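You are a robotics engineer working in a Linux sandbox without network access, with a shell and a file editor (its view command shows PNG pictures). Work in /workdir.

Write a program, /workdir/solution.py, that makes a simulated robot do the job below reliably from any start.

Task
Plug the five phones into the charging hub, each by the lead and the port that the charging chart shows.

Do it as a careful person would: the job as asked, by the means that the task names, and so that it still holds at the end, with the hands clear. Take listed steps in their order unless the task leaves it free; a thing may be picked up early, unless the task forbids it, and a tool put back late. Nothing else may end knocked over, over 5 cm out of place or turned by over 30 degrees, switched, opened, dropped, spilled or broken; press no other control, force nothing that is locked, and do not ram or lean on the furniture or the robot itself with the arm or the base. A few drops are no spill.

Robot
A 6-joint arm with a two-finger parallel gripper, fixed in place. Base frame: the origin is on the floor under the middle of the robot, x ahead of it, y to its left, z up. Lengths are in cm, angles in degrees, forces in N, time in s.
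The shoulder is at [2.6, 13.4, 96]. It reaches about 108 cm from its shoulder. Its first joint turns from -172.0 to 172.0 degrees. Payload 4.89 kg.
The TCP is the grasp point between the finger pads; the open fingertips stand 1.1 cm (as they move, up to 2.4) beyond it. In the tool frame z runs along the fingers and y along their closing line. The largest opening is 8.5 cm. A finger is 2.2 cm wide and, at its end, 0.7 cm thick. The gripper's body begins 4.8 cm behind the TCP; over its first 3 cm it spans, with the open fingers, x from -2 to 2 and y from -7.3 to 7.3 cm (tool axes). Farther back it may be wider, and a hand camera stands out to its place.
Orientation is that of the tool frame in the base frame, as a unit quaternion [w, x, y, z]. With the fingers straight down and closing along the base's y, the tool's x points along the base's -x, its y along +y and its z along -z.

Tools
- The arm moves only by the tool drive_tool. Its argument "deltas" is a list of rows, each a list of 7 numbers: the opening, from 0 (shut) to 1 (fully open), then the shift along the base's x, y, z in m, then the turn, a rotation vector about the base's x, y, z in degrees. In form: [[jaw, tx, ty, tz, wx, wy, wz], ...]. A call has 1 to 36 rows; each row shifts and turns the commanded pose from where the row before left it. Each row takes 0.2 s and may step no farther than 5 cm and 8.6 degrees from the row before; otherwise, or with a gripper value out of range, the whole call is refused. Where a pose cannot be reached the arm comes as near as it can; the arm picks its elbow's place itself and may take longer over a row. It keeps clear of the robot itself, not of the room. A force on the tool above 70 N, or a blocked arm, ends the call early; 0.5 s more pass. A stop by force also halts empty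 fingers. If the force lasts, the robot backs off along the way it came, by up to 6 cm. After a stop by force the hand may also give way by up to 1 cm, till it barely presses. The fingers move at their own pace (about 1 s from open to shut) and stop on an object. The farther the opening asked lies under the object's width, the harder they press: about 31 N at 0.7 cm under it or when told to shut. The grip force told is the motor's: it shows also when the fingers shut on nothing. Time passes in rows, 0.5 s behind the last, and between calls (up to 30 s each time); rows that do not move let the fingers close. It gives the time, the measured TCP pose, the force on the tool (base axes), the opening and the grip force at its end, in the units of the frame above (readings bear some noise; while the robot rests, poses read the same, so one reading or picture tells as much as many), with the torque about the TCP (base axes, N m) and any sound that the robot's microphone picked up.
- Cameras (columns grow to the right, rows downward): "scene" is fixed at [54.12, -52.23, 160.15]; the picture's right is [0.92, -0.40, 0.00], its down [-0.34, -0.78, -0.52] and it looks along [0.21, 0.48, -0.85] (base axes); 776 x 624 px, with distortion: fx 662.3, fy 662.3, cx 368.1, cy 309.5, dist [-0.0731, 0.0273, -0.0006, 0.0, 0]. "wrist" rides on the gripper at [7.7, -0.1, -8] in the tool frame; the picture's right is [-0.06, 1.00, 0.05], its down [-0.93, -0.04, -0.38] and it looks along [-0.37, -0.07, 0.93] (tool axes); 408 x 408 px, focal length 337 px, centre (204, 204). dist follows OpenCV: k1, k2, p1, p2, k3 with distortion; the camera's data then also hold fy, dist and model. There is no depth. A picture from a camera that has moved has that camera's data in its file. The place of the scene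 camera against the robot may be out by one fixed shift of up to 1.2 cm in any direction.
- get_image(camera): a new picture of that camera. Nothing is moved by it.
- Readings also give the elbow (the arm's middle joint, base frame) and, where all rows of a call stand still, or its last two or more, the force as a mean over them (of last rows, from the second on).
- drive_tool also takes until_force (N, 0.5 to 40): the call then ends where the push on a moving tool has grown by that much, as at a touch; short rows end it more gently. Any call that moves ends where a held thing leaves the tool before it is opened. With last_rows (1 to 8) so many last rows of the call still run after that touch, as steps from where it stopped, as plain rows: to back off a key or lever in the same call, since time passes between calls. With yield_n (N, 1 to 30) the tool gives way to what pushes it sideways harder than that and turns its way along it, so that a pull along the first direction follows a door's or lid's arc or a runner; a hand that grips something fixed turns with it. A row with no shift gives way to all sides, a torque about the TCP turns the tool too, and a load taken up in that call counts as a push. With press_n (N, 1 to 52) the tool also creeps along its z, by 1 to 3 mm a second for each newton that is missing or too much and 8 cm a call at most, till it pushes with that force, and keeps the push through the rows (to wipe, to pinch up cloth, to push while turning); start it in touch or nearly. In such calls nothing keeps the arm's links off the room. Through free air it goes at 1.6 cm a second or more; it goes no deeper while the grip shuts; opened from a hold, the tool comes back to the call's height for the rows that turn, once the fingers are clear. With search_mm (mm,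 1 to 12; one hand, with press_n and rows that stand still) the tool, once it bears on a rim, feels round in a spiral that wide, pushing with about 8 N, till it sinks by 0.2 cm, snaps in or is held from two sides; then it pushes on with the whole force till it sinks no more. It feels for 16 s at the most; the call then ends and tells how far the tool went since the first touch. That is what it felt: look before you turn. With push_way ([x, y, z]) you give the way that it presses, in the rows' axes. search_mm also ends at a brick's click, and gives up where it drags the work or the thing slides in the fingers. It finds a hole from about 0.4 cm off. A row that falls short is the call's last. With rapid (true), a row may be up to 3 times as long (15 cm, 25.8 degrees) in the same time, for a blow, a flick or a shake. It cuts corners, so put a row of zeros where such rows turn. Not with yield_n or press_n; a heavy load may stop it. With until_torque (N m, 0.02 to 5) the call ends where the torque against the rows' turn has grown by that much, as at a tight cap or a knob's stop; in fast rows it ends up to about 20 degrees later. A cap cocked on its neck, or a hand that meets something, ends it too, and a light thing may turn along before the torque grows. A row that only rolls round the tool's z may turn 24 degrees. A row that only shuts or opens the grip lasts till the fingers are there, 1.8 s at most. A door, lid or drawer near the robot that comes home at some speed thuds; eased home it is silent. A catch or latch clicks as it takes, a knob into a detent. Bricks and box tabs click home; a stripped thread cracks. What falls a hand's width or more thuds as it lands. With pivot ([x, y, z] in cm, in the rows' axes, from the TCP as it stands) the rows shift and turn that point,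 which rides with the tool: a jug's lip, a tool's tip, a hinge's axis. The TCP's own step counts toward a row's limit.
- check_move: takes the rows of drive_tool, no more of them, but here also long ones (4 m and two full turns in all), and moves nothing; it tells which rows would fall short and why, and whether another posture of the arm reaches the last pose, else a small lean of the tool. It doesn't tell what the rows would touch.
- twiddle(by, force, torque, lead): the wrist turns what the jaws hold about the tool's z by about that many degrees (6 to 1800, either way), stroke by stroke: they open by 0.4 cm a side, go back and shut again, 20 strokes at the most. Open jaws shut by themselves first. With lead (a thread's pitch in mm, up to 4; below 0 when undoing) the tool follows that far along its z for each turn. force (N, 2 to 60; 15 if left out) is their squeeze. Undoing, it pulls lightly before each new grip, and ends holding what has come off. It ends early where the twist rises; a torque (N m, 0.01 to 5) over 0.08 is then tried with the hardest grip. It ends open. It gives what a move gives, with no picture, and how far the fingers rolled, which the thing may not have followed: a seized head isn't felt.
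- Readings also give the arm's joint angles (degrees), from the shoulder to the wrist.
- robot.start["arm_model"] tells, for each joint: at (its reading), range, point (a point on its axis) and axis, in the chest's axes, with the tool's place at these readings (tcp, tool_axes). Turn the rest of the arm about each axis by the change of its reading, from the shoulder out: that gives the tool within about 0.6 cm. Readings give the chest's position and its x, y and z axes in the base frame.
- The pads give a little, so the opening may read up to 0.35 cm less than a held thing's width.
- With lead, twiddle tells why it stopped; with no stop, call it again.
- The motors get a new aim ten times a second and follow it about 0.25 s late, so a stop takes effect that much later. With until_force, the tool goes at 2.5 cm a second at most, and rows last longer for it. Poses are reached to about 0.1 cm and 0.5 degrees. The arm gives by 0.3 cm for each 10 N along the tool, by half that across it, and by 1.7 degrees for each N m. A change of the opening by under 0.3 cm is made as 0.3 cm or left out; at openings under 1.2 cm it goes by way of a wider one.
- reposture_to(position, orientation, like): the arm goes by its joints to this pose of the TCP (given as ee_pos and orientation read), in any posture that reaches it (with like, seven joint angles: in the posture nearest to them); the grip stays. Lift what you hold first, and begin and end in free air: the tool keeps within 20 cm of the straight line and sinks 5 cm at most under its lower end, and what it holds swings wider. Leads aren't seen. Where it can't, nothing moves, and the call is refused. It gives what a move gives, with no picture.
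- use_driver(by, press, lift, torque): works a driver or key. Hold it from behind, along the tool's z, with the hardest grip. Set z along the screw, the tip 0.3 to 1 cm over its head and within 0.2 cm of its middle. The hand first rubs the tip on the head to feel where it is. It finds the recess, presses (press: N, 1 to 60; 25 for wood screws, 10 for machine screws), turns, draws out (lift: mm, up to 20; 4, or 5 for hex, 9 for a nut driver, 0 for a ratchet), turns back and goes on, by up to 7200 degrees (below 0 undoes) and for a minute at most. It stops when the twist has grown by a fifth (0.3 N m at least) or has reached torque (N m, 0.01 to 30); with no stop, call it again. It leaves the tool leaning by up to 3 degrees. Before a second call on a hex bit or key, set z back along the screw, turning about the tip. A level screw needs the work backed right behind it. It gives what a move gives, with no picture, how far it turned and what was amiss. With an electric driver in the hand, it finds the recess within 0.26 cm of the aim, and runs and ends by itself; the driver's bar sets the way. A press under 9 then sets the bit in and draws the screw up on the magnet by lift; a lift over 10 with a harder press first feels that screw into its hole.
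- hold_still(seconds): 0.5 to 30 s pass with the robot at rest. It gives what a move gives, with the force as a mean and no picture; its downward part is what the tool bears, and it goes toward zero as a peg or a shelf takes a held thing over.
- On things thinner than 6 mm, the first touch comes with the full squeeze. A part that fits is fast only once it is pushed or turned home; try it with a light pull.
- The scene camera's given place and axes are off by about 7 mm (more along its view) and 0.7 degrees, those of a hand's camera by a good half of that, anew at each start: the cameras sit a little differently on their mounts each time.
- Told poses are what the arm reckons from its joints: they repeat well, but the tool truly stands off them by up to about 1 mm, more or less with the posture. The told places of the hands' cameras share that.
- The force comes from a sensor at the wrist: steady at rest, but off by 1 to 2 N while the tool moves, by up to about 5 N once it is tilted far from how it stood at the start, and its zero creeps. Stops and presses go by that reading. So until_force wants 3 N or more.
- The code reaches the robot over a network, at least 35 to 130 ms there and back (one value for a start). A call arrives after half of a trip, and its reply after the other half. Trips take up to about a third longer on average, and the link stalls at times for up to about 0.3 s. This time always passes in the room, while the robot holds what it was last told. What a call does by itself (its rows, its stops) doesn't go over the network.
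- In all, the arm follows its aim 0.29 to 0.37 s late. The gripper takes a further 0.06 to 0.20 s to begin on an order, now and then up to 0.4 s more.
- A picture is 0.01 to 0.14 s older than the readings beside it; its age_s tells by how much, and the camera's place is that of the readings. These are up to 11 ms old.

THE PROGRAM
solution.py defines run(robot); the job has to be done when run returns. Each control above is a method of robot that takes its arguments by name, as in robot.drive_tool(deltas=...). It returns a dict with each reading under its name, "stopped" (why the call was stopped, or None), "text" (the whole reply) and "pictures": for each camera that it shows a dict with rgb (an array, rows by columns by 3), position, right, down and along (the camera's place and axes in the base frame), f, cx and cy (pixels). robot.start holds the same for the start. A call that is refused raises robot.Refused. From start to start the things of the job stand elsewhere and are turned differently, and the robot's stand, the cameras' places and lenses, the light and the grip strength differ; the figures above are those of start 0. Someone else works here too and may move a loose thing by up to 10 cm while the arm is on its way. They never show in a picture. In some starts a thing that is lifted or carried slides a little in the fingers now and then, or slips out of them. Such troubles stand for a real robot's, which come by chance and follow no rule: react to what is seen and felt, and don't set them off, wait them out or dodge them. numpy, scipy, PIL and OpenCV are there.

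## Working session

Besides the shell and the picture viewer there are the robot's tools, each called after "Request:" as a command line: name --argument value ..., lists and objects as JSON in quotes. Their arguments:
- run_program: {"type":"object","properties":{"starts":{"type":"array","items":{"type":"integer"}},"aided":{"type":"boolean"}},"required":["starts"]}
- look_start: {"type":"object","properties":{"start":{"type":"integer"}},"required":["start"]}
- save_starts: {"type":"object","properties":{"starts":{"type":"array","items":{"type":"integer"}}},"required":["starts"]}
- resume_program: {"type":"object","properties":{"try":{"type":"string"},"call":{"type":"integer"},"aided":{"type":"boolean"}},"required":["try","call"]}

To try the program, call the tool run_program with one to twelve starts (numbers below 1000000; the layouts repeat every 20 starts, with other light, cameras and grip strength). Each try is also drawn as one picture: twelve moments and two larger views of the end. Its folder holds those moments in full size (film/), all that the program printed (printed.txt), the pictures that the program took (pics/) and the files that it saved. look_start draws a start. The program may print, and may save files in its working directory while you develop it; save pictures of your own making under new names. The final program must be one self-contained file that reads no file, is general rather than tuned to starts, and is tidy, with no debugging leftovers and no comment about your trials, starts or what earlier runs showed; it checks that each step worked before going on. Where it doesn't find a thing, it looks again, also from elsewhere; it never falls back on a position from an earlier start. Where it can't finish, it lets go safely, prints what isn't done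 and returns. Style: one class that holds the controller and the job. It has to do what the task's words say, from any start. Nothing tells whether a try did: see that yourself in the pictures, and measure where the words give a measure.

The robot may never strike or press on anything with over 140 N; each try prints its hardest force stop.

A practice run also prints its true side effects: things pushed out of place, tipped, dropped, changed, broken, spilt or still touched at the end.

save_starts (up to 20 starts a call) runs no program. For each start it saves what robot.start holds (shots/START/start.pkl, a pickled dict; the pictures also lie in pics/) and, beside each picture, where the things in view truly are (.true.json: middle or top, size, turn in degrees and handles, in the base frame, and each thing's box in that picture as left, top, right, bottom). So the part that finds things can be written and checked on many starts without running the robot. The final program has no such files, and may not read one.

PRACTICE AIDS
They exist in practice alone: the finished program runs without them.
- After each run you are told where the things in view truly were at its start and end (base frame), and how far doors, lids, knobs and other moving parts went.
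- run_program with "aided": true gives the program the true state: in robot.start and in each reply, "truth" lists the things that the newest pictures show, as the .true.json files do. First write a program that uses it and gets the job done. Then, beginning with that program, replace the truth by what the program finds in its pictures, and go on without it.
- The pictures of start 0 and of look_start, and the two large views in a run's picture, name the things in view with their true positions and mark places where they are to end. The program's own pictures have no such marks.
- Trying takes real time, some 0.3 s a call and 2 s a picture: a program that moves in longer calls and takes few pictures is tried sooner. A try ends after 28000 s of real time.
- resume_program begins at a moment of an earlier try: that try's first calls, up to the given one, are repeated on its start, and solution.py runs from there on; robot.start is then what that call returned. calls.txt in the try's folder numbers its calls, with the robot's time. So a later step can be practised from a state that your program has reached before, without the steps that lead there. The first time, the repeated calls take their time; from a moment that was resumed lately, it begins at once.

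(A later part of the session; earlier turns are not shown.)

```bash
cd /workdir && cat src/75_handling.py
```

```text
    # ------------------------------------------------------------ taking a plug

    def weigh_grasp(self, scene, grip, pitch, skew, slack, shallow):
        """A grasp worked out from a grip, with a cost for all that is in its way; None if it has no room."""
        middle, slant = self.unwound(bearing(grip.spot) - 10, grip.spot), np.radians(abs(skew))
        yaw = np.clip(self.unwound(grip.yaw + skew, grip.spot), middle - 168, middle + 168)
        opening = max(grip.width / np.cos(slant) + 2 * FINGER_HALF_WIDTH * np.tan(slant) + slack, 1.25)
        spot = grip.spot + 0.012 * min(scene.tilt, 0) * heading(grip.yaw)
        tips = self.on_table(spot, FINGER_HALF_WIDTH * np.sin(np.radians(pitch)))
        if shallow and grip.height < 0.7 or self.room_round(hand_points(tips, (yaw, pitch, 0), opening)) < 0.15:
            return None
        others, lying, hanging = (gap_to(points, tips, yaw, opening) for points in (scene.others, scene.lying, scene.hanging))
        top = scene.raised + grip.height
        firm = (grip.firm and not skew and not (shallow and top < 0.85)
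                and -6 < pitch - scene.tilt < 37 and pitch < 20 + max(scene.tilt, 0))
        cost = (max(grip.cost, 4 * (not firm)) + 0.05 * pitch + slant + 1.5 * (0.8 - slack) + 0.5 * ramp(others, 0.6, 0)
                + 12 * ramp(others, 0.12, -0.3) + (1.5 if shallow else 4 * (lying < 0.2)) + 1.5 * (hanging < 0.3))
        return Record(tips=tips, turn=np.array([yaw, pitch, 0]), opening=opening, width=grip.width, top=top, firm=firm,
                      shallow=shallow, covered=hanging < 0.3, entry=None, cost=cost)

    def entry_for(self, scene, grasp):
        """Where the shut fingers can go down beside hanging cords to push them off the plug, and the cost."""
        yaw, ways = grasp.turn[0], []
        stiffness = 1 + 5 * ramp(self.depth_of(scene.hanging), 8, 4)
        too_low = scene.hanging[scene.hanging[:, 2] < self.table + scene.skim - 0.2]
        for reach, angle in itertools.product((0, 0.7, 1.4, 2.1, 2.8, 3.5), range(-180, 180, 30)):
            way = heading(yaw + angle)
            if gap_to(scene.hanging, grasp.tips + reach * way, yaw, 0) > 0.45:
                offsets = (scene.hanging - grasp.tips - np.arange(0, reach, 0.35)[:, None, None] * way) @ axes_of((yaw, 0, 0))
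                pushed = 0.35 * (np.abs(offsets[..., :2]) < [FINGER_HALF_WIDTH, FINGER_THICKNESS]).all(-1).sum(0)
                ways.append(((0.15 + 0.3 * (abs(angle) > 100)) * reach + 0.3 * (pushed * stiffness).max(initial=0), reach, angle))
        for cost, reach, angle in sorted(ways)[:12]:
            entry = grasp.tips + reach * heading(yaw + angle)
            if all(self.room_round(hand_points(tips + scene.skim * UP, grasp.turn, 0)) > 0.15
                   for tips in (entry, (entry + grasp.tips) / 2)):
                return entry, cost + 1.5 * (gap_to(too_low, grasp.tips, yaw, grasp.opening) < 0)
        return None, 7.0

    def choose_grasp(self, scene):
        """The cheapest grasp within reach; those like one that has failed on this plug cost more."""
        end = scene.end
        options = itertools.product(grips_on(scene.plug), (0, 5, 10, 15, 25), (0, -20, 20, -40, 40), (0.8, 0.45), (False, True))
        grasps, best = list(filter(None, (self.weigh_grasp(scene, *option) for option in options))), None
        for grasp, failed in itertools.product(grasps, end.failed_grasps):
            if np.linalg.norm(grasp.tips - failed.tips) < 1.2:
                grasp.cost += 1 + 2 * (grasp.shallow == failed.shallow)
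        reaches_port = functools.lru_cache(None)(lambda pitch: self.reaches(end.home.centre + 2 * UP, (self.yaw, pitch, 0)))
        for grasp in sorted(grasps, key=lambda grasp: grasp.cost)[:150]:
            if best and best.cost <= grasp.cost:
                break
            if grasp.covered:
                grasp.entry, extra = self.entry_for(scene, grasp)
                grasp.cost += extra
            if ((not best or grasp.cost < best.cost) and (not grasp.firm or reaches_port(grasp.turn[1] - scene.tilt))
                    and self.reaches(grasp.tips + FINGER_REACH * UP, grasp.turn)):
                best = grasp
        return best

    def take(self, grasp, skim):
        """Brings the fingers down round a grip and shuts them; tells whether they got there."""
        to_tcp = FINGER_REACH * axes_of(grasp.turn)[:, 2]
        place, sweeping = grasp.tips + to_tcp, grasp.entry is not None
        entry = grasp.entry + to_tcp if sweeping else place
        self.travel(entry + 6 * UP, grasp.turn, 0 if sweeping else grasp.opening)
        if not (self.move(entry + (skim + 0.6) * UP, until_force=8) and self.move_exactly(self.aim)):
            return False
        if sweeping:
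            if not (self.move(entry + skim * UP, stride=0.3, until_force=6)
                    and self.move(place + skim * UP, stride=0.4, until_force=5)):
                return False
            self.move(opening=grasp.opening)
        self.move(place + (CORD_WIDTH + 0.06) * UP, stride=0.25, until_force=5)
        if self.position[2] > place[2] + max(grasp.top - 0.26, 0.5):
            return False
        if not grasp.shallow:
            self.move(place - 0.4 * UP, stride=0.07, until_force=3.5)
            if abs(self.position[2] - place[2]) < 0.22 and grasp.opening < 2.6:
                self.table += self.position[2] - place[2]
            self.move([*place[:2], self.position[2] + 0.09 * (self.position[2] < place[2] + 0.25)], grasp.turn)
        self.move(opening=0)
        self.move(rest=1)
        return True

    def holds(self, width):
        return max(width - 0.25, 0.1) < self.reading["grip_width"] < width + 0.16

    def roll_in_hand(self, scene):
        """How far the plug just taken is rolled about its axis, by the slant of its front edge in a picture."""
        view, (_, width, height) = self.look(), BODIES[scene.end.kind]
        between = self.position + self.hand @ ((scene.plug.centre - self.position) @ self.hand * [1, 0, 1])
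        top, axes = self.on_table(between, scene.raised + height + 0.1), axes_of((self.turn[0], scene.tilt, 0))

        def sharpness(roll):
            across = axes @ axes_of((0, 0, roll))[:, 1]
            stripe = sample(view, lattice(top, axes[:, 0], np.arange(0.2, 2.4, 0.04), across, steps(width / 3, 0.03)))
            return (np.diff(stripe.mean(0), axis=0) ** 2).sum()

        return max(range(-50, 51, 2), key=sharpness)

    def let_go(self):
        """Opens the fingers a little and draws them clear."""
        self.move(opening=max(self.reading["grip_width"] + 0.6, 1.25))
        self.move(self.aim + 2 * axes_of(self.turn * [1, 0, 1])[:, 2], stride=1)
        self.move(self.on_table(self.aim, max(self.aim[2] - self.table, FINGER_REACH + 9)), self.turn * [1, 1, 0], stride=2.5)

    # ------------------------------------------------------------ laying a lead out

    def resting_course(self, end, parking=False):
        """The curve along which a lead can lie with its other plug on the clearest table.

        It starts at the end's port; for `parking`, beside the row and clear of where cords are laid.
        Gives points a centimetre apart, the yaws that lead along them to the start, and a cost.
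        """
        plan, sides = self.plan, self.side_of(np.array([other.port for other in self.ends]))
        own = cv2.dilate(plan.shares[end.lead], disc(0.6 / plan.step)) > 0.35
        taken = (cv2.blur(np.delete(plan.shares, end.lead, 0).max(0), (3, 3)) > 0.3) & ~own
        room, courses = ndimage.distance_transform_edt(~taken) * plan.step, []
        starts, way, least_depth = [end.port], np.sign(self.side_of(end.port) - self.side_of(end.mate.port)), 13
        if parking:
            starts = [self.origin + (sides.max() + side) * self.left - depth * self.ahead for side in (6, 9) for depth in (1, 5, 9)]
            way, least_depth = 1, STRIP_DEPTH - 2
        for start, straight, radius, bend in itertools.product(starts, range(3, 20, 2), range(8, 24, 2), range(60, 121, 10)):
            yaws = self.yaw + way * np.clip(np.degrees((np.arange(DESCENT[0][0] + 1) - straight) / radius), 0, bend)
            points = self.on_table(start) - np.cumsum(heading(yaws), axis=0)
            gaps = ndimage.map_coordinates(room, (points - plan.points[0, 0]).T[1::-1] / plan.step, order=0, mode="nearest")
            beyond = max(0, self.depth_of(points).max() - STRIP_DEPTH, least_depth - self.depth_of(points[-1]),
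                         self.side_of(points[-1]) - sides.max() - 8, sides.min() - 6 - self.side_of(points[-1]))
            crowding = 3 * ramp(gaps[-9:], 5, 0).mean() + 2 * ramp(gaps[-22:], 2.5, 0).mean()
            crowding += 3 * parking * ramp(gaps[4:10], 4, 0).mean()
            courses.append(Record(points=points, yaws=yaws, cost=crowding + 2 * beyond + 3 / radius))
        return min(courses, key=lambda course: course.cost)

    def back_out(self, scene, grasp):
        """Slides the plug just taken backwards, if a cord hangs across its nose and would be lifted with it."""
        (length, width, _), axes = BODIES[scene.end.kind], axes_of((scene.plug.turn[0], 0, 0))
        along, aside, _ = ((scene.hanging - grasp.tips) @ axes).T
        nose = (scene.plug.centre - grasp.tips) @ axes[:, 0] + length / 2 + TIPS[scene.end.kind][0]
        near = (along > -0.5) & (along < nose + 0.5) & (np.abs(aside) < width / 2 + 1)
        swept_back = grasp.entry is not None and (grasp.entry - grasp.tips) @ axes[:, 0] > 0.5
        if near.any() and aside[near].min() < width / 2 and aside[near].max() > -width / 2 and not swept_back:
            self.move(self.aim - min(nose + 1 - along[near].min(), 3.5) * axes[:, 0], stride=0.4, until_force=5)

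    def draw_out(self, width, most_pull):
        """Lifts the held lead till it hangs free of all others; brings it down again if it snags.

        The plug is tipped nose up early, so that cords lying across its own slide off.
        """
        start, turn, forces = self.aim, self.turn, []
        over = self.on_table(start + np.clip(self.depth_of(start) - 6, 0, 5) * self.ahead)
        self.move(self.on_table(start, CARRY_HEIGHT), stride=1.5)
        steep = self.yaw, next((pitch for pitch in (68, 55, 40) if self.reaches(over + 15 * UP, (self.yaw, pitch, 0))), 25), 0
        self.glide([(over + 15 * UP, steep)])
        for height in (15, 16.5, 18, 20, 22, 24, 26, 28, 31, 35, 41, 49, DESCENT[0][1] + FINGER_REACH):
            risen = self.move(over + height * UP, stride=1.5, rest=3)
            forces.append(self.force)
            if not (risen and self.holds(width)) or np.linalg.norm(self.force - np.median(forces, axis=0)) > most_pull:
                self.move(over + 15 * UP, stride=1.5)
                self.move(self.on_table(start, 15), turn)
                return False
        return True

    def lay_out(self, course, width):
        """Lowers the hanging lead along a course, so that its free plug comes to lie flat at the far end."""
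        stops = []
        for at in range(DESCENT[0][0], 3, -3):
            place = course.points[at] + (np.interp(at, *np.transpose(DESCENT[::-1])) + 2) * UP
            upright = stops and not any(stops[-1][1][1:])
            stops.append((place, [course.yaws[at], 0, 0] if upright else self.leaning(place, course.yaws[at])))
        self.glide(stops[:1])
        self.glide(stops[1:])
        return self.holds(width)

    # ------------------------------------------------------------ plugging in

    def seat_for(self, scene, roll):
        """The hand's pose that sets the plug just taken in its port; None if there is no room for it."""
        size, lying = BODIES[scene.end.kind], axes_of((turn_of(self.hand)[0], scene.tilt, 0)) @ axes_of((0, 0, roll))
        height = max(size[2] / 2 + scene.raised, np.abs(lying[2]) @ size / 2)
        held = (self.on_table(scene.plug.centre, height) - self.position) @ self.hand * [1, 0, 1]
        hand = axes_of(scene.end.home.turn) @ lying.T @ self.hand
        place, turn = scene.end.home.centre - hand @ held, turn_of(hand)
        fingers = hand_points(place - FINGER_REACH * hand[:, 2] - 0.35 * self.ahead, turn, self.reading["grip_width"] + 0.3)
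        return (place, turn) if self.room_round(fingers) > 0 else None

    def press(self, place, turn, force):
        """Pushes towards a place with up to a force, and eases off again."""
        if self.move(place, turn, stride=0.2, until_force=force):
            self.move(self.position)

    def push_home(self, end, seat, turn):
        """Feels for the port with the held plug's tip and pushes it in; tells whether it snapped home."""
        width, mouth = self.reading["grip_width"], seat - TIPS[end.kind][0] * self.ahead
        self.snapped = False
        for aside, rise in PROBES:
            shift = aside * self.left + rise * UP
            self.move_exactly(mouth + shift - (0.4 + end.slid) * self.ahead, turn)
            self.move(seat + shift + 0.3 * self.ahead, stride=0.1, until_force=7)
            end.slid = 0
            for push, entered in ((PUSHES[end.kind], 0.05), (40, 0.3)):
                if not self.snapped and (self.position - mouth) @ self.ahead > entered:
                    self.press(seat + shift + (0.5 + push / 30) * self.ahead, turn, push)
            if self.snapped:
                return True
            gripped_short = (self.position - seat) @ self.ahead > 0.15
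            self.move(mouth + shift - 0.5 * self.ahead, turn, stride=0.5)
            if gripped_short or not self.holds(width):
                break
        return False

    def plug_in(self, end, seat, turn):
        """Takes the plug in the fingers to its port and seats it."""
        width = self.reading["grip_width"]
        above = self.on_table(seat - (TIPS[end.kind][0] + 0.7 + end.slid) * self.ahead, CARRY_HEIGHT)
        if end.mate.seated:
            self.move(self.on_table(self.aim, CARRY_HEIGHT), stride=1.5)
        self.glide([(above - 7 * self.ahead, turn)] * end.mate.seated + [(above, turn)])
        if not self.holds(width):
            return False
        self.move([*above[:2], seat[2]], turn, until_force=8)
        return self.position[2] < seat[2] + 0.3 and self.push_home(end, seat, turn)

    def carry_off(self, end):
        """Takes the held plug well out in front of the row, to another spot at each try."""
        if self.aim[2] > self.table + 5:
            self.move(self.aim - max(0, 5 - self.depth_of(self.aim)) * self.ahead, stride=1.5)
        self.move(self.on_table(self.aim, CARRY_HEIGHT), stride=1.5)
        spot, yaw = self.aim + (self.depth_of(self.aim) - 14) * self.ahead, self.turn[0]
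        if end.mate.seated:
            course, (short, veer) = self.resting_course(end.mate), ((6, 0), (4, 40), (10, -40))[(end.tries - 1) % 3]
            spot, yaw = course.points[-short], course.yaws[-short] + 180 + veer
        self.glide([(self.on_table(spot, CARRY_HEIGHT), (self.unwound(yaw, spot), 0, 0))])

    def put_down(self):
        """Lowers what the fingers hold to the table and lets go."""
        if self.reading["grip_width"] > 0.1:
            self.move(self.on_table(self.aim, FINGER_REACH + 2.5), until_force=8)
            self.move(self.on_table(self.aim, FINGER_REACH + 0.2), stride=0.25, until_force=4)
        self.let_go()

    def topple(self, roll):
        """Tips over the plug just put down, with the side of the shut fingers, so that it loses its roll."""
        way, over = np.sign(roll) * heading(self.turn[0] + 90), self.on_table(self.aim, FINGER_REACH + 1.0)
        self.travel(over - 2.7 * way + 3 * UP, self.turn, 0)
        if self.move(over - 2.7 * way, stride=0.3, until_force=4):
            self.move(over + 0.8 * way, stride=0.2, until_force=4)
        self.let_go()

    # ------------------------------------------------------------ checking

    def find_port_again(self, end):
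        """Measures a port anew, in case its phone has slid forward or it has been shifted."""
        views = [self.look_at(end.port + side * self.left, 21, 52, lean=20) for side in (-5, 0, 5)]
        for forward in (0, 2, 4):
            for port in find_ports(views, end.kind, end.port - forward * self.ahead, self.left, 1.5, 1.0):
                end.slid = max(0, (end.port - port) @ self.ahead)
                shift = port + end.slid * self.ahead - end.port
                if np.linalg.norm(shift) > 0.25:
                    end.home.centre, end.port = end.home.centre + shift, end.port + shift
                return

    def sighted(self, end, views, spot):
        """The end's plug as the views show it near a spot in front of its port, or None."""
        def in_line(plug):
            return np.linalg.norm(np.cross(spot - plug.centre, self.ahead)) < 1 and abs(wrap(plug.turn[0] - self.yaw)) < 25

        views = [view for view in views if abs(self.side_of(view.position) - self.side_of(spot)) < 9]
        guesses = [end.home] + spot_plugs(plan_of(views, spot, 7, 4), end.lead, end.kind)
        plug = max((self.fitted(views, guess) for guess in guesses if in_line(guess)), key=lambda fit: fit.support, default=None)
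        return plug if plug and plug.support > 0.35 and in_line(plug) else None

    def tipped_out(self, end):
        """The end's plug if it has come down on the table in a phone that leans on its stand, else None."""
        spot = self.on_table(end.home.centre - 11 * self.ahead, 0.9)
        plug = self.sighted(end, [self.look_for_leads(spot + side * self.left, 23) for side in (-6, 0, 6)], spot)
        return plug if plug and end.kind == "phone" and plug.centre[2] > self.table + 0.7 else None

    def press_in(self, end):
        """Takes hold of a plug that sits in its port and pushes it home, and with it a phone that has slid out."""
        (_, width, height), (out, _, sunk) = BODIES[end.kind], (end.home.centre - end.plug.centre) @ axes_of(end.home.turn)
        level = end.home.centre - out * self.ahead
        centre, slope = (end.plug.centre, np.degrees(np.arctan2(sunk, out + 1.2))) if sunk > 2 else (level, 0)
        pitch = next((pitch for pitch in (0, 7) if self.reaches(end.home.centre + 2 * UP, (self.yaw, pitch, 0))), 15)
        turn, sloped = (self.yaw, pitch, 0), (self.yaw, pitch + slope, 0)
        to_tcp = [-0.3, 0, FINGER_REACH - height / 2 + 0.01 * slope]
        place = centre + axes_of(sloped) @ to_tcp
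        self.travel(place + 3 * axes_of(sloped)[:, 2], sloped, width + 0.7)
        if self.move(place, stride=0.3, until_force=4):
            self.move(opening=0)
            if self.holds(width) and self.move(level + axes_of(turn) @ to_tcp, turn, stride=0.3):
                self.press(self.aim + (out + 1.3) * self.ahead, turn, PUSHES[end.kind] + 4)
        self.let_go()

    def check_ports(self):
        """Looks at each plug that was seated and mends what it can; tells whether nothing was amiss."""
        seated = [end for end in self.ends if end.seated]
        sides = self.side_of(np.array([end.port for end in self.ends]))
        stops = [side for side in np.linspace(sides.min() - 3.5, sides.max() + 3.5, 10)
                 if any(abs(side - self.side_of(end.port)) < 7.5 for end in seated)]
        views = [self.look_for_leads(self.on_table(self.origin - 3 * self.ahead + side * self.left), 25) for side in stops]
        for end in seated:
            end.plug = self.sighted(end, views, end.home.centre - 2 * self.ahead) or self.tipped_out(end)
        outs = [end.plug and (end.home.centre - end.plug.centre) @ self.ahead for end in seated]
        popped, self.popped = self.popped, False
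        allowed = min(0.25, max(outs, default=0)) if popped and None not in outs else 0.25
        for end, out in zip(seated, outs):
            end.checked = out is not None and out < allowed
            if out is None and popped:
                end.seated = False
                self.find_port_again(end)
            elif out is not None and out >= allowed:
                self.press_in(end)
        return not popped and all(end.checked for end in seated)

    # ------------------------------------------------------------ the job

    def handicap(self, end):
        """What speaks against beginning a lead by this end.

        That is failed tries, little room, laid cords across its neck, and a loose phone for the cord to tug at later.
        """
        neck = ((end.plug.cord - self.plan.points[0, 0]) / self.plan.step).T[1::-1]
        crossed = any(ndimage.map_coordinates(self.plan.shares[other.lead], neck, order=1).max() > 0.5
                      for other in self.ends if other.seated)
        return 1.2 * end.tries + self.resting_course(end).cost + 2.5 * crossed + 2 * (end.kind == "phone")

    def choose_end(self, first):
        """The scene and grasp for the better one of a lead's loose plugs."""
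        best, least = (None, None), np.inf
        for end in sorted((end for end in (first, first.mate) if end.plug and not end.seated), key=self.handicap):
            if least < self.handicap(end) + 0.5:
                break
            scene = self.inspect(end)
            grasp = scene and self.choose_grasp(scene)
            if not grasp:
                end.tries += 1
            elif grasp.cost + self.handicap(end) < least:
                best, least = (scene, grasp), grasp.cost + self.handicap(end)
        return best

    def attend(self, end, in_the_way):
        """One attempt at a lead: a plug ends in its port, or the lead lies where it is easier to take."""
        scene, grasp = self.choose_end(end)
        if not grasp:
            return
        end = scene.end
        end.tries += 1
        taken, width, roll = self.take(grasp, scene.skim), self.reading["grip_width"], 0
        if not (taken and (self.holds(grasp.width) or 0.5 < width < 2.1)):
            end.failed_grasps.append(grasp)
            self.let_go()
            return
        if grasp.width == BODIES[end.kind][1] and width < grasp.width - 0.2:
            roll = 90 * (-1) ** end.tries
        elif grasp.width == BODIES[end.kind][1] and width > grasp.width + 0.04:
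            roll = self.roll_in_hand(scene)
        seat = grasp.firm and not in_the_way and abs(roll) < 42 and self.seat_for(scene, roll * (abs(roll) > 4))
        self.back_out(scene, grasp)
        if end.mate.seated or (self.draw_out(width, most_pull=0.9 + 0.3 * end.tries)
                               and self.lay_out(self.resting_course(end, in_the_way), width)):
            if seat and self.plug_in(end, *seat):
                end.seated = True
                self.let_go()
                return
            if not in_the_way:
                self.carry_off(end)
        self.put_down()
        if end.mate.seated and abs(roll) > 12:
            self.topple(roll)
        if seat:
            self.find_port_again(end)

    def work(self):
        self.learn_job()
        misses = checks = 0
        while misses < 4 and checks < 4:
            if all(end.seated for end in self.ends):
                checks += 1
                if self.check_ports():
                    return
            elif self.popped:
                self.check_ports()
            else:
                self.survey(shift=(0, 6, -6, 12)[misses])
                end, in_the_way = first_to_plug(self.ends, self.depth_of)
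                misses = 0 if end else misses + 1
                if end:
                    self.attend(end, in_the_way)

    def withdraw(self):
        """Lets go of what the fingers still hold and takes the hand well clear of the leads."""
        if self.ends:
            if self.opening == 0:
                self.put_down()
            self.travel(self.on_table(self.origin - 22 * self.ahead, 28), (self.yaw, 0, 0), FULL_OPENING)

    def report(self):
        if not self.ends:
            print("Not done: no phone is plugged in.")
        for end in self.ends:
            if not end.seated:
                print(f"Not done: the lead for port {end.lead + 1} is not plugged into the {end.kind}.")
            elif not end.checked:
                print(f"Not sure: the lead for port {end.lead + 1} snapped into the {end.kind}, but was not seen in place.")
```

```bash
cd /workdir && cat src/50_motion.py src/70_job.py
```

```text
# ---------------------------------------------------------------- the controller and the job

class ChargingJob:
    def __init__(self, robot):
        self.robot = robot
        self.reading = robot.start
        self.aim, self.turn = self.position, turn_of(self.hand)
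        self.opening = FULL_OPENING
        self.snapped = self.popped = False
        self.mount_error = np.zeros(6)
        self.eye = self.as_seen_from_hand(self.make_view(robot.start["pictures"]["wrist"]))
        self.origin = self.ahead = self.left = self.yaw = self.table = self.plan = None
        self.leads, self.ends = [], []

    # ------------------------------------------------------------ moving

    @property
    def position(self):
        return np.array(self.reading["ee_pos"], float)

    @property
    def hand(self):
        """The measured axes of the hand: ahead, left and up."""
        w, x, y, z = self.reading["orientation"]
        return Rotation.from_quat([x, y, z, w]).as_matrix() @ FINGERS_DOWN

    @property
    def force(self):
        return np.array(self.reading.get("mean force", self.reading["ft_force"]), float)

    def poses_to(self, place, turn, stride, swing=8.0):
        """Poses in even steps from the commanded one to another, with turns that never wrap round."""
        count = np.ceil(max(1, np.linalg.norm(place - self.aim) / stride, np.abs(turn - self.turn).sum() / swing))
        return np.linspace([*self.aim, *self.turn], [*place, *turn], int(count) + 1)

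    def rows_through(self, poses):
        return [[self.opening / FULL_OPENING, *((after[:3] - before[:3]) / 100).tolist(),
                 *Rotation.from_matrix(axes_of(after[3:]) @ axes_of(before[3:]).T).as_rotvec(degrees=True).tolist()]
                for before, after in zip(poses, poses[1:])]

    def drive(self, poses, **limits):
        """Drives through poses, one a row; tells whether nothing stopped or hindered the arm."""
        rows, place, turn = self.rows_through(poses), poses[-1][:3], poses[-1][3:]
        for first in range(0, len(rows), 36):
            self.reading = self.robot.drive_tool(deltas=rows[first:first + 36], **limits)
            self.snapped |= "snap" in str(self.reading.get("heard"))
            self.popped |= "pop" in str(self.reading.get("heard"))
            if self.reading["stopped"]:
                break
        give = 0.04 * np.linalg.norm(self.force)
        twist = wrap(turn_of(self.hand) - turn)
        arrived = (not self.reading["stopped"] and np.linalg.norm(self.position - place) < 0.4 + give
                   and np.abs(twist).max() < 1.5 + 2 * give)
        self.aim, self.turn = (place, turn) if arrived else (self.position, self.measured_turn())
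        return arrived

    def move(self, place=None, turn=None, opening=None, stride=4.5, rest=0, **limits):
        """Drives straight to a pose, and rests there for some rows."""
        place = self.aim if place is None else np.array(place, float)
        turn = self.turn if turn is None else np.array(turn, float)
        if opening is not None:
            self.opening = float(np.clip(opening, 0, FULL_OPENING))
        poses = self.poses_to(place, turn, stride)
        return self.drive([*poses] + [poses[-1]] * rest, **limits)

    def glide(self, stops):
        """Drives through (place, turn) pairs in one sweep, so smoothly that a hanging lead doesn't swing."""
        poses = np.array([[*self.aim, *self.turn]] + [[*place, *turn] for place, turn in stops])
        legs = np.diff(poses, axis=0)
        way = np.cumsum([0, *np.maximum(np.linalg.norm(legs[:, :3], axis=1), np.abs(legs[:, 3:]).sum(1) / 1.8) + 1e-6])
        count = int(np.ceil(max(min(way[-1] / 2.2, 29), way[-1] / 4.6)))
        pace = np.convolve(np.ones(count), np.ones(7))
        marks = np.cumsum([0, *pace, 0]) / pace.sum() * way[-1]
        return self.drive(np.stack([np.interp(marks, way, column) for column in poses.T], 1))

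    def measured_turn(self):
        turn = turn_of(self.hand)
        turn[0] = self.unwound(turn[0], self.position)
        return turn

    @staticmethod
    def unwound(yaw, place):
        """The same yaw, counted from the middle of the last joint's range at that place."""
        middle = bearing(place) - 10
        return middle + wrap(yaw - middle)

    def move_exactly(self, place, turn=None, stride=2.0):
        """Moves through free air and takes out what the arm misses its aim by."""
        if not self.move(place, turn, stride=stride, rest=1):
            return False
        place, turn = self.aim, self.turn
        for _ in range(3):
            miss, twist = place - self.position, wrap(turn - turn_of(self.hand))
            if np.abs(miss).max() < 0.035 and np.abs(twist).max() < 0.5:
                break
            if not self.move(place + 0.8 * miss, turn + 0.8 * twist, rest=1):
                return False
            self.aim, self.turn = place, turn
        return True

    def reaches(self, place, turn):
        """Whether the arm gets to a pose with a little to spare, both outwards and inwards."""
        spare = 1.5 * heading(bearing(place))
        poses = [*self.poses_to(place + spare, np.array(turn, float), 100.0, 45.0), np.r_[place - spare, turn]]
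        try:
            return "would fall short" not in self.robot.check_move(deltas=self.rows_through(poses))
        except self.robot.Refused:
            return False

    def leaning(self, place, yaw):
        """The hand's turn at a high place: upright, or leaning back as far as the arm's reach calls for."""
        outward = heading(bearing(place) - yaw)[:2]
        return [yaw, *next((lean for lean in (0, 15, 30) if self.reaches(place, [yaw, *lean * outward])), 45) * outward]

    def travel(self, place, turn, opening=None):
        """Goes to a pose by way of a height that clears the hub and the leads."""
        safe = self.table + FINGER_REACH + 9
        if self.aim[2] < safe - 0.5:
            self.move([*self.aim[:2], safe])
        if place[2] < safe - 0.5:
            self.move([*place[:2], safe], turn, opening)
        return self.move(place, turn, opening, rest=2)

    # ------------------------------------------------------------ looking

    def make_view(self, picture):
        rgb = np.asarray(picture["rgb"], np.float32)
        focal = np.array([picture["f"], picture.get("fy", picture["f"])], float)
        centre = np.array([picture["cx"], picture["cy"]], float)
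        if picture.get("dist") is not None:
            lens = np.array([[focal[0], 0, centre[0]], [0, focal[1], centre[1]], [0, 0, 1]])
            rgb = cv2.undistort(rgb, lens, np.array(picture["dist"], float))
        axes = np.array([picture["right"], picture["down"], picture["along"]], float)
        return remounted(Record(rgb=rgb, focal=focal, centre=centre, axes=axes, clear=None,
                                position=np.array(picture["position"], float)), self.mount_error)

    def as_seen_from_hand(self, view):
        """The view with its camera's place and axes told in the hand's frame."""
        return changed(view, position=(view.position - self.position) @ self.hand, axes=view.axes @ self.hand)

    def look(self):
        """A picture from the hand camera, with a mask of where the fingers leave it clear."""
        view = self.make_view(self.robot.get_image(camera="wrist")["pictures"]["wrist"])
        clear = np.zeros(view.rgb.shape[:2], np.uint8)
        clear[2:-2, 2:-2] = 1
        half = self.reading["grip_width"] / 2
        tip = FINGER_REACH - 1.25 * (2 * half / FULL_OPENING) ** 3
        for side in (-1, 1):
            for box in ([(-1.2, 1.2), (half - 0.1, half + 0.9), (-tip - 0.1, 3)],
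                        [(-1.2, 1.2), (half, half + 1.7), (0.7 - tip, 3)],
                        [(-2, 2), (half, 7.5), (3.2 - tip, 5)]):
                corners = project(self.eye, np.array(list(itertools.product(*box))) * [1, side, 1])
                cv2.fillConvexPoly(clear, cv2.convexHull(corners.astype(np.int32)), 0)
        view.clear = clear > 0
        return view

    def look_at(self, target, distance, tilt, yaw=0.0, roll=0.0, lean=None):
        """Looks at a point along a line `tilt` from the vertical, or flatter if out of reach.

        The point shows `lean` from the fingers' direction, by default in the picture's middle.
        """
        if lean is None:
            lean = np.degrees(np.arctan2(self.eye.axes[2, 0], -self.eye.axes[2, 2]))
        sight = np.array([np.sin(np.radians(lean)), self.eye.axes[2, 1], -np.cos(np.radians(lean))])
        for flatter in range(0, 42, 6):
            turn = (self.yaw + yaw, tilt + flatter - lean, roll)
            place = target - axes_of(turn) @ (self.eye.position + distance * sight)
            if self.reaches(place, turn):
                break
        self.travel(place, turn, FULL_OPENING)
        return self.look()

    # ------------------------------------------------------------ finding the plugs

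    def learn_job(self):
        """Lists the ten ends of the leads, each with the port that it belongs in."""
        hub, ports, colours = self.find_station()
        self.leads, phones = self.read_chart(colours)
        for lead, phone in enumerate(phones):
            for kind, port in (("hub", hub[lead]), ("phone", ports[phone])):
                home = Record(lead=lead, kind=kind, centre=port - BODIES[kind][0] / 2 * self.ahead,
                              turn=np.array([self.yaw, 0, 0]))
                self.ends.append(Record(lead=lead, kind=kind, port=port, home=home, plug=None, seated=False,
                                        checked=False, tries=0, slid=0, failed_grasps=[]))
            self.ends[-1].mate, self.ends[-2].mate = self.ends[-2:]

    def side_of(self, points):
        return (points - self.origin) @ self.left

    def depth_of(self, points):
        """How far points lie in front of the faces of the hub and the phones."""
        ports = np.array(sorted((end.port for end in self.ends), key=self.side_of))
        return np.interp(self.side_of(points), self.side_of(ports), ports @ self.ahead) - points @ self.ahead

    def on_table(self, point, height=0.0):
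        return np.array([point[0], point[1], self.table + height])

    def room_round(self, points):
        """The least distance of some points from the hub, the phones and the plugs in them."""
        offsets = (points[:, None] - [end.port for end in self.ends]) @ axes_of((self.yaw, 0, 0))
        beyond = np.stack([-offsets[..., 0], np.abs(offsets[..., 1]), offsets[..., 2]], -1)
        casings = [(0, *SURROUNDS[end.kind]) for end in self.ends]
        plugs = [BODIES[end.kind] * [1, 0.5, 0.5] + [SLEEVE[0] + 0.6, 0, 0] if end.seated else (0, 0, 0) for end in self.ends]
        return min((beyond - casings).max(-1).min(), (beyond - plugs).max(-1).min())

    def look_for_leads(self, spot, distance, tilt=0):
        """A picture of the table, with each lead's share in its pixels."""
        view = self.look_at(spot, distance, tilt, lean=18)
        pixels = np.dstack(np.indices(view.clear.shape)[::-1])
        depth, depth_above = (self.depth_of(on_level(view, pixels, self.table + height)) for height in (0, 7))
        view.open = view.clear & (depth > -0.5) & (depth_above > 0.1) & (depth < 45)
        view.shares = lead_shares(view, self.leads, view.focal[0] / distance)
        return view

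    def without_seated(self, views):
        """The views with the plugs that are in their ports masked out."""
        for view in views:
            view.open = view.open & ~plug_mask(view, [end.home for end in self.ends if end.seated], 0.25)
            view.shares = view.shares * view.open
        return views

    def survey(self, shift=0.0):
        """Looks over the table in front of the row and notes where each loose plug lies."""
        sides = self.side_of(np.array([end.port for end in self.ends]))
        stops = np.linspace(sides.min() - 2 - shift, sides.max() + 5, 5)
        middle = self.on_table(self.origin - (15 + shift) * self.ahead)
        if self.side_of(self.aim) > stops.mean():
            stops = stops[::-1]
        views = self.without_seated([self.look_for_leads(middle + side * self.left, 38) for side in stops])
        self.plan = plan_of(views, middle + stops.mean() * self.left + 0.55 * UP, 24, np.ptp(stops) / 2 + 18)
        for lead in range(COUNT):
            ends = [end for end in self.ends if end.lead == lead and not end.seated]
            choices = [spot_plugs(self.plan, lead, end.kind) for end in ends]
            for plug in sum(choices, []):
                astray = max(abs(self.side_of(plug.centre) - stops.mean()) - np.ptp(stops) / 2 - 6,
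                             self.depth_of(plug.centre) - 27)
                plug.score -= 0.25 * ramp(astray, 0, 5)
            for end, plug in zip(ends, best_pairing(choices)):
                end.plug = plug

    def fitted(self, views, plug):
        """A plug fitted to close views; a pale one also from farther back, for its metal tip looks like its body."""
        if tone_of(self.leads[plug.lead]) != "pale":
            return fit_plug(views, plug, top_only=False)
        behind = changed(plug, centre=plug.centre - TIPS[plug.kind][0] * heading(plug.turn[0]))
        fits = [fit_plug(views, start, top_only=True) for start in (plug, behind)]
        return max(fits, key=lambda fit: fit.support - 2 * abs(fit.swell))

    def plugs_near(self, views, spot):
        """The loose plugs round a spot, fitted to close views where these show them well."""
        plan, plugs = plan_of(views, spot + 0.55 * UP, 12, 12), []
        for lead in range(COUNT):
            known = [end.plug for end in self.ends if end.lead == lead and end.plug and not end.seated
                     and np.linalg.norm(end.plug.centre - spot) < 9]
            choices = [[plug for plug in spot_plugs(plan, lead, old.kind) if np.linalg.norm(plug.centre - old.centre) < 4]
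                       for old in known]
            for old, plug in zip(known, best_pairing(choices)):
                plug = plug and self.fitted(views, plug)
                plugs.append(plug if plug and plug.support > 0.4 else old)
        return plugs

    def inspect(self, end):
        """Looks closely at a loose plug; gives it with what lies and hangs round it, or None."""
        spot = self.on_table(end.plug.centre)
        inward = -np.sign(self.side_of(spot))
        inner = any(inward * (self.side_of(spot) - self.side_of(other.port)) > -2 for other in self.ends)
        views = self.without_seated([self.look_for_leads(spot + inward * side * self.left, 22.5, tilt)
                                     for tilt, side in ((0, 0), (6, 7.5), (30, 3.5), (12, -6 if inner else -2))])
        plugs = self.plugs_near(views, spot)
        plug = next(plug for plug in plugs if (plug.lead, plug.kind) == (end.lead, end.kind))
        if plug is end.plug:
            return None
        others = np.reshape([plug_points(other) for other in plugs if other is not plug], (-1, 3))
        if not end.mate.seated:
            twin = self.fitted(views, changed(plug, kind=end.mate.kind))
            if twin.support > plug.support and abs(twin.swell) < abs(plug.swell):
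                end, plug = end.mate, twin
        cords = cord_points(views, self.leads, plugs, spot - 1.5 * heading(plug.turn[0]))
        from_own = np.linalg.norm((cords[:, None] - plug.cord) * [1, 1, 0.3], axis=2).min(1)
        cords = cords[from_own > 0.33]
        lying = cords[:, 2] < self.table + 0.55
        raised = plug.centre[2] - self.table - BODIES[plug.kind][2] / 2
        return Record(end=end, plug=plug, others=others, lying=cords[lying], hanging=cords[~lying],
                      tilt=plug.turn[1] * ramp(abs(plug.turn[1]), 5, 10), raised=raised * ramp(raised, 0.12, 0.25),
                      skim=max(1.0, raised + BODIES[plug.kind][2]) + 0.02)
```

```bash
cd /workdir && cat src/00_head.py src/40_clutter.py src/90_run.py
```

```text
"""Plugs five phones into a charging hub, by the leads and ports that the chart shows.

Lengths are in cm, angles in degrees, forces in N, all in the robot's base frame.
A pose of the tool is a position and a turn (yaw, pitch, roll); with no turn the
fingers point down and the hand camera looks ahead from behind them.
"""
import functools
import itertools
from types import SimpleNamespace as Record

import cv2
import numpy as np
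from scipy import ndimage
from scipy.optimize import least_squares, linear_sum_assignment
from scipy.spatial.transform import Rotation

COUNT = 5
MOST_TRIES = 7              # at any one plug
UP = np.array([0.0, 0.0, 1.0])
FINGERS_DOWN = np.diag([-1.0, 1.0, -1.0])

FULL_OPENING = 8.5
FINGER_REACH = 2.4          # from the TCP to the fingertips, at small openings
CARRY_HEIGHT = 9.9          # of the TCP over the table
FINGER_HALF_WIDTH = 1.1
FINGER_THICKNESS = 0.7
# Two edges of a finger and its links: half width, distance from the pad, height over the tip.
FINGER_EDGES = ([(1.1, 0.7, 0), (1.1, 1.4, 1), (1.35, 1.5, 3.3), (1.35, 3.2, 4.7), (1.35, 4.1, 7), (1.35, 5.3, 8.8)],
                [(1.1, 0, 0), (1.1, 0, 3.8), (1.95, 1.9, 4.1), (2, 1.5, 9)])

HOLES = {"hub": (1.3, 0.54), "phone": (0.94, 0.36)}
RIM = 0.09                  # the bright edging of a port
PORT_HEIGHT = 4.2           # of the hub's ports over its foot
SURROUNDS = {"hub": (2.6, 2.9), "phone": (4.3, 0.6)}      # casing beside and over a port

# Length, width and height of a plug's parts, by the kind of port that it fits.
BODIES = {"hub": np.array([2.55, 1.7, 0.9]), "phone": np.array([2.45, 1.25, 0.76])}
TIPS = {"hub": np.array([0.95, 1.25, 0.48]), "phone": np.array([0.7, 0.85, 0.3])}
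SLEEVE = np.array([0.9, 0.6, 0.6])
CORD_WIDTH, CORD_LENGTH = 0.37, 45.0
FAINTEST_TINT = 6           # in grey levels, for a pale lead to stand out from a picture's grain
PUSHES = {"hub": 22, "phone": 13}           # the first force tried to seat a plug
# Offsets (left, up) at which a plug's tip feels for its port.
PROBES = ((0, 0), (0, 0.12), (0, -0.12), (0, 0.24), (0.1, 0.05), (-0.1, 0.05), (0, -0.24), (0, 0.38))
# How a hanging lead is laid down: the way still to go along its course, and the held plug's height there.
DESCENT = ((51, 57), (48, 48), (36, 40), (24, 30), (12, 19), (4, 11), (0, 8))
STRIP_DEPTH = 27            # leads are laid no farther than this in front of the row


# ---------------------------------------------------------------- cords and room for the fingers

def cord_points(views, leads, plugs, middle):
    """Points on the middle lines of the cords that lie or hang round a spot of the table."""
    heights, step = np.arange(CORD_WIDTH / 2, 5.5, 0.15), 0.125
    grid = lattice(middle, heading(0), steps(7.5, step), heading(90), steps(7.5, step))
    points = grid + heights[:, None, None, None] * UP
    pixels = [project(view, points).astype(np.float32).reshape(-1, len(grid), 2) for view in views]
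    low, found = (heights < 0.9)[:, None, None], []

    def lift(image, where):
        return cv2.remap(image.astype(np.float32), where, None, cv2.INTER_LINEAR).reshape(points.shape[:3])

    covered = [lift(plug_mask(view, plugs, 0.05), where) > 0.5 for view, where in zip(views, pixels)]
    for lead, colour in enumerate(leads):
        own = [plug for plug in plugs if plug.lead == lead]
        least, total, count = 1.0, 0.0, 0
        for view, where, behind_plug in zip(views, pixels, covered):
            free = view.open & ~plug_mask(view, own, 0.1)
            share = ramp(view.shares[lead], 0.5, 0.9) if tone_of(colour) == "dark" else view.shares[lead]
            blur = 0.13 * view.focal[0] / np.linalg.norm(view.position - middle)
            seen = lift(cv2.GaussianBlur(share * free, (0, 0), blur), where)
            known = (lift(free, where) > 0.5) & ~(behind_plug & low)
            least, total, count = np.minimum(least, np.where(known, seen, 1)), total + seen * known, count + known
        strength = np.where((least > 0.25) & (count >= 2), total / (count + 0.3), 0)
        ridge = strength > np.maximum(0.3, 0.95 * ndimage.maximum_filter(strength, (13, 5, 5)))
        labels, _ = ndimage.label(ndimage.maximum_filter(ridge, 5))
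        long = [label for label, (_, rows, columns) in enumerate(ndimage.find_objects(labels), 1)
                if np.hypot(rows.stop - rows.start - 4, columns.stop - columns.start - 4) * step > 1.6]
        found += [points[ridge & (labels == label)] for label in long]
    return np.vstack([np.zeros((0, 3))] + [cord for cord in found
                                           if all(outside_plug(plug, cord).max() > 0.6 for plug in plugs)])


def hand_points(tips, turn, opening):
    """Points on the outer edges of the fingers and their links, for a place of the fingertips' middle."""
    edges = np.concatenate([np.linspace(low, high, 6) for edge in FINGER_EDGES for low, high in zip(edge, edge[1:])])
    edges = edges + [0, opening / 2, 0]
    return tips + np.concatenate([edges * [x, y, 1] for x in (-1, 1) for y in (-1, 1)]) @ axes_of(turn).T


def gap_to(points, tips, yaw, opening):
    """How far, seen from above, the nearest point keeps off the fingertips and the space between them."""
    offsets = points - tips
    return np.maximum(np.abs(offsets @ heading(yaw)) - FINGER_HALF_WIDTH,
                      np.abs(offsets @ heading(yaw + 90)) - opening / 2 - FINGER_THICKNESS).min(initial=9.0)


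def grips_on(plug):
    """Where the fingers can take a plug; only a `firm` grip lets them push it home."""
    body = BODIES[plug.kind]
    past_body = body[0] / 2 + FINGER_HALF_WIDTH + 0.15
    places = [(shift, body, cost) for shift, cost in ((-0.2, 0), (-0.55, 0.3), (0, 0.4), (-0.9, 0.8), (-1.25, 1.6),
                                                      (-1.7, 4), (0.6, 4), (1.1, 4), (1.6, 4.1))]
    places += [(-past_body, SLEEVE, 4.3), (past_body, TIPS[plug.kind], 4.6)]
    grips = [Record(spot=plug.centre + shift * heading(plug.turn[0]), yaw=plug.turn[0], width=size[1], height=size[2],
                    cost=cost, firm=cost < 4) for shift, size, cost in places]
    return grips + [Record(spot=plug.cord[at], yaw=bearing(plug.cord[at - 2] - plug.cord[at + 2]), width=CORD_WIDTH,
                           height=CORD_WIDTH, cost=4.2 + 0.01 * at ** 2, firm=False) for at in (3, 6, 9, 12, 15)]


def likely_course(one, other):
    """Roughly where a cord will run between its two plugs."""
    ends = [plug.centre - 2 * heading(plug.turn[0]) for plug in (one, other)]
    along = np.linspace(0, 1, 40)[:, None]
    for bulge in np.arange(3, 34, 1.5):
        pulls = [end - bulge * heading(plug.turn[0]) for end, plug in zip(ends, (one, other))]
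        course = ((1 - along) ** 3 * ends[0] + 3 * along * (1 - along) ** 2 * pulls[0]
                  + 3 * along ** 2 * (1 - along) * pulls[1] + along ** 3 * ends[1])
        if np.linalg.norm(np.diff(course, axis=0), axis=1).sum() > CORD_LENGTH:
            break
    return course


def first_to_plug(ends, depth_of):
    """An end of the lead to attend to next, and whether that lead is only to be moved out of the way.

    The leads are plugged in the order in which cords once laid cover the loose plugs least.
    """
    loose = [end for end in ends if end.plug and not end.seated and end.tries < MOST_TRIES]
    begun = [end for end in loose if end.mate.seated]
    if begun or not loose:
        return min(begun, key=lambda end: end.tries, default=None), False
    centres = np.array([end.plug.centre for end in loose])
    necks = centres - 3.5 * heading([end.plug.turn[0] for end in loose])
    leads, laid = np.array([end.lead for end in loose]), sorted({end.lead for end in ends if end.seated})
    courses = np.array([likely_course(end.home, end.mate.home) for end in ends if end.kind == "hub"])
    gaps = np.linalg.norm((courses[:, :, None, None] - [centres, necks])[..., :2], axis=4).min((1, 2))
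    covers = ramp(gaps, 7, 2) * (1 + 3 * ramp(depth_of(centres), 9, 3))

    def buried(lead, cords):
        return (gaps[cords][:, leads == lead] < 3.5).any(0).all()

    def trouble(order):
        total = 0.0
        for place, lead in enumerate(order):
            cords = laid + list(order[:place])
            cover = covers[cords][:, leads == lead].sum(0)
            total += min(cover.min() + 0.4 * cover.mean(), 2) + (3 + 0.3 * place) * buried(lead, cords)
            total -= 0.2 * place * max(0, sum(end.tries for end in loose if end.lead == lead) - 3)
        return total

    first, *later = min(itertools.permutations(set(leads)), key=trouble)
    for end in loose:
        if (end.lead in later and end.tries + end.mate.tries < 3 and buried(end.lead, laid + [first])
                and gaps[first, leads == end.lead].min() < 3.5):
            return end, True
    return next(end for end in loose if end.lead == first), False


def run(robot):
    job = ChargingJob(robot)
    for stage in (job.work, job.withdraw):
        try:
            stage()
        except (RuntimeError, ValueError, robot.Refused) as trouble:
            print(f"Stopped: {trouble}")
    job.report()
```

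```bash
cd /workdir && grep -n "" runs/038_start6010/log.txt | sed -n 1,200p | grep -n -A22 "^[0-9]*:#5" | cut -c1-420; cat dev/sv.py; python3 dev/sv.py 038_start6010:6,7
```

```text
43:43:#5 t=417 call=357 grey 
44-44:  51 wide grey plug side -25.8 depth 8.0 yaw 22  
45-45:  fit z 0.37 [23. -0.  6.] sup 0.93 sw -0.03 (array([ 0.04,  0.02, -0.1 ]), 0, 90) | shift -0.20 skew 0 pitch 0 open 2.50 cost 0.0 
46-46:  take wide grey plug True w 1.73 F 34.7 tips 0.11 dtable -0.02
47-47:  draw 68 [0.1 0.5 0.2 0.2 0.3 0.6 0.3 0.5 0.4 0.3 0.4 0.3] False
48-48:    held -89.0 [ 0.16  0.01 -2.11] 90 to home [-1.69 -0.09 -0.1 ]
49-49:      7 [-0.8  -0.01 -0.  ] [-0.7, -0.6, 1.7] None w 1.68
50-50:      22 [ 0.05 -0.    0.04] [-4.5, 1.6, 0.2] snap w 1.68
51-51:    after -90.0 [ 0.2   0.01 -2.1 ] 89 to home [ 0.01 -0.   -0.  ]
52-52:  SURVEY? 6 small grey plug (array([66.18, 42.04, 74.46]), np.float64(0.58)) ([49.2, -34.3, 74.3], 90, [73.9, 74.7])
53-53:  laid cost 0.1 bend 90 side -36 depth 26 off [ 4.1 -0.9  0.4] yaw -9 90 h 0.8
54-54:#6 t=521 call=431 grey 
55-55:  MOVE False 433 [70.67, 36.02, 87.61] [0.4, -5.2, -0.3] None row 19: the force on the tool passed its limit at 116 N (the rea
56-56:  MOVE False 439 [66.17, 35.76, 87.53] [1.0, -4.9, 2.1] None row 5: the force on the tool passed its limit at 80 N (the readi
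57-57:  MOVE False 442 [66.45, 35.92, 87.46] [-1.9, -4.4, 1.2] None row 3: the force on the tool passed its limit at 86 N (the readi
58-58:  61 small grey plug side 44.4 depth 7.8 yaw -8 !!UNSEEN 
59-59:  NOT SEATED
60-60:#7 t=542 call=458 grey 
61-61:  MOVE False 469 [51.21, -40.38, 86.94] [0.2, 0.0, -0.5] None 
62-62:  71 small grey plug side -32.3 depth 25.3 yaw -98  
63-63:  fit z 0.36 [-99.  -1.  -5.] sup 0.62 sw -0.09 (array([-0.06, -0.15, -0.03]), 0, 90) | shift -0.20 skew 0 pitch 0 open 2.05 cost 0.0 
64-64:  take small grey plug True w 1.2 F 35.0 tips 0.11 dtable 0.03
65-65:    held -90.0 [ 0.03  0.05 -2.21] 90 to home [-1.44  0.1  -0.11]
from lib import *
# top view mosaics of surveys: run:step ...
def top(D,step,size=7):
    vs=V(D,f'survey{step}'); a,l=heading(D.yaw),heading(D.yaw+90)
    pts=lattice(np.r_[D.origin[:2],D.table+.5],-l,np.arange(-44,48,1/size),-a,np.arange(-3,34,1/size)); best=np.zeros(pts.shape[:2]); im=np.zeros(pts.shape,np.float32)
    for v in vs:
        w=in_sight(v,pts)/np.linalg.norm(pts-v.position,axis=2); m=w>best; im[m]=sample(v,pts)[m]; best=np.maximum(best,w)
    return bgr(im)
if __name__=='__main__':
    ims=[]
    for a in sys.argv[1:]:
        r,st=a.split(':'); D=load(r)
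        ims+=[label(top(D,int(s)),f'{r} {s}') for s in st.split(',')]
    mont(ims,2)
```

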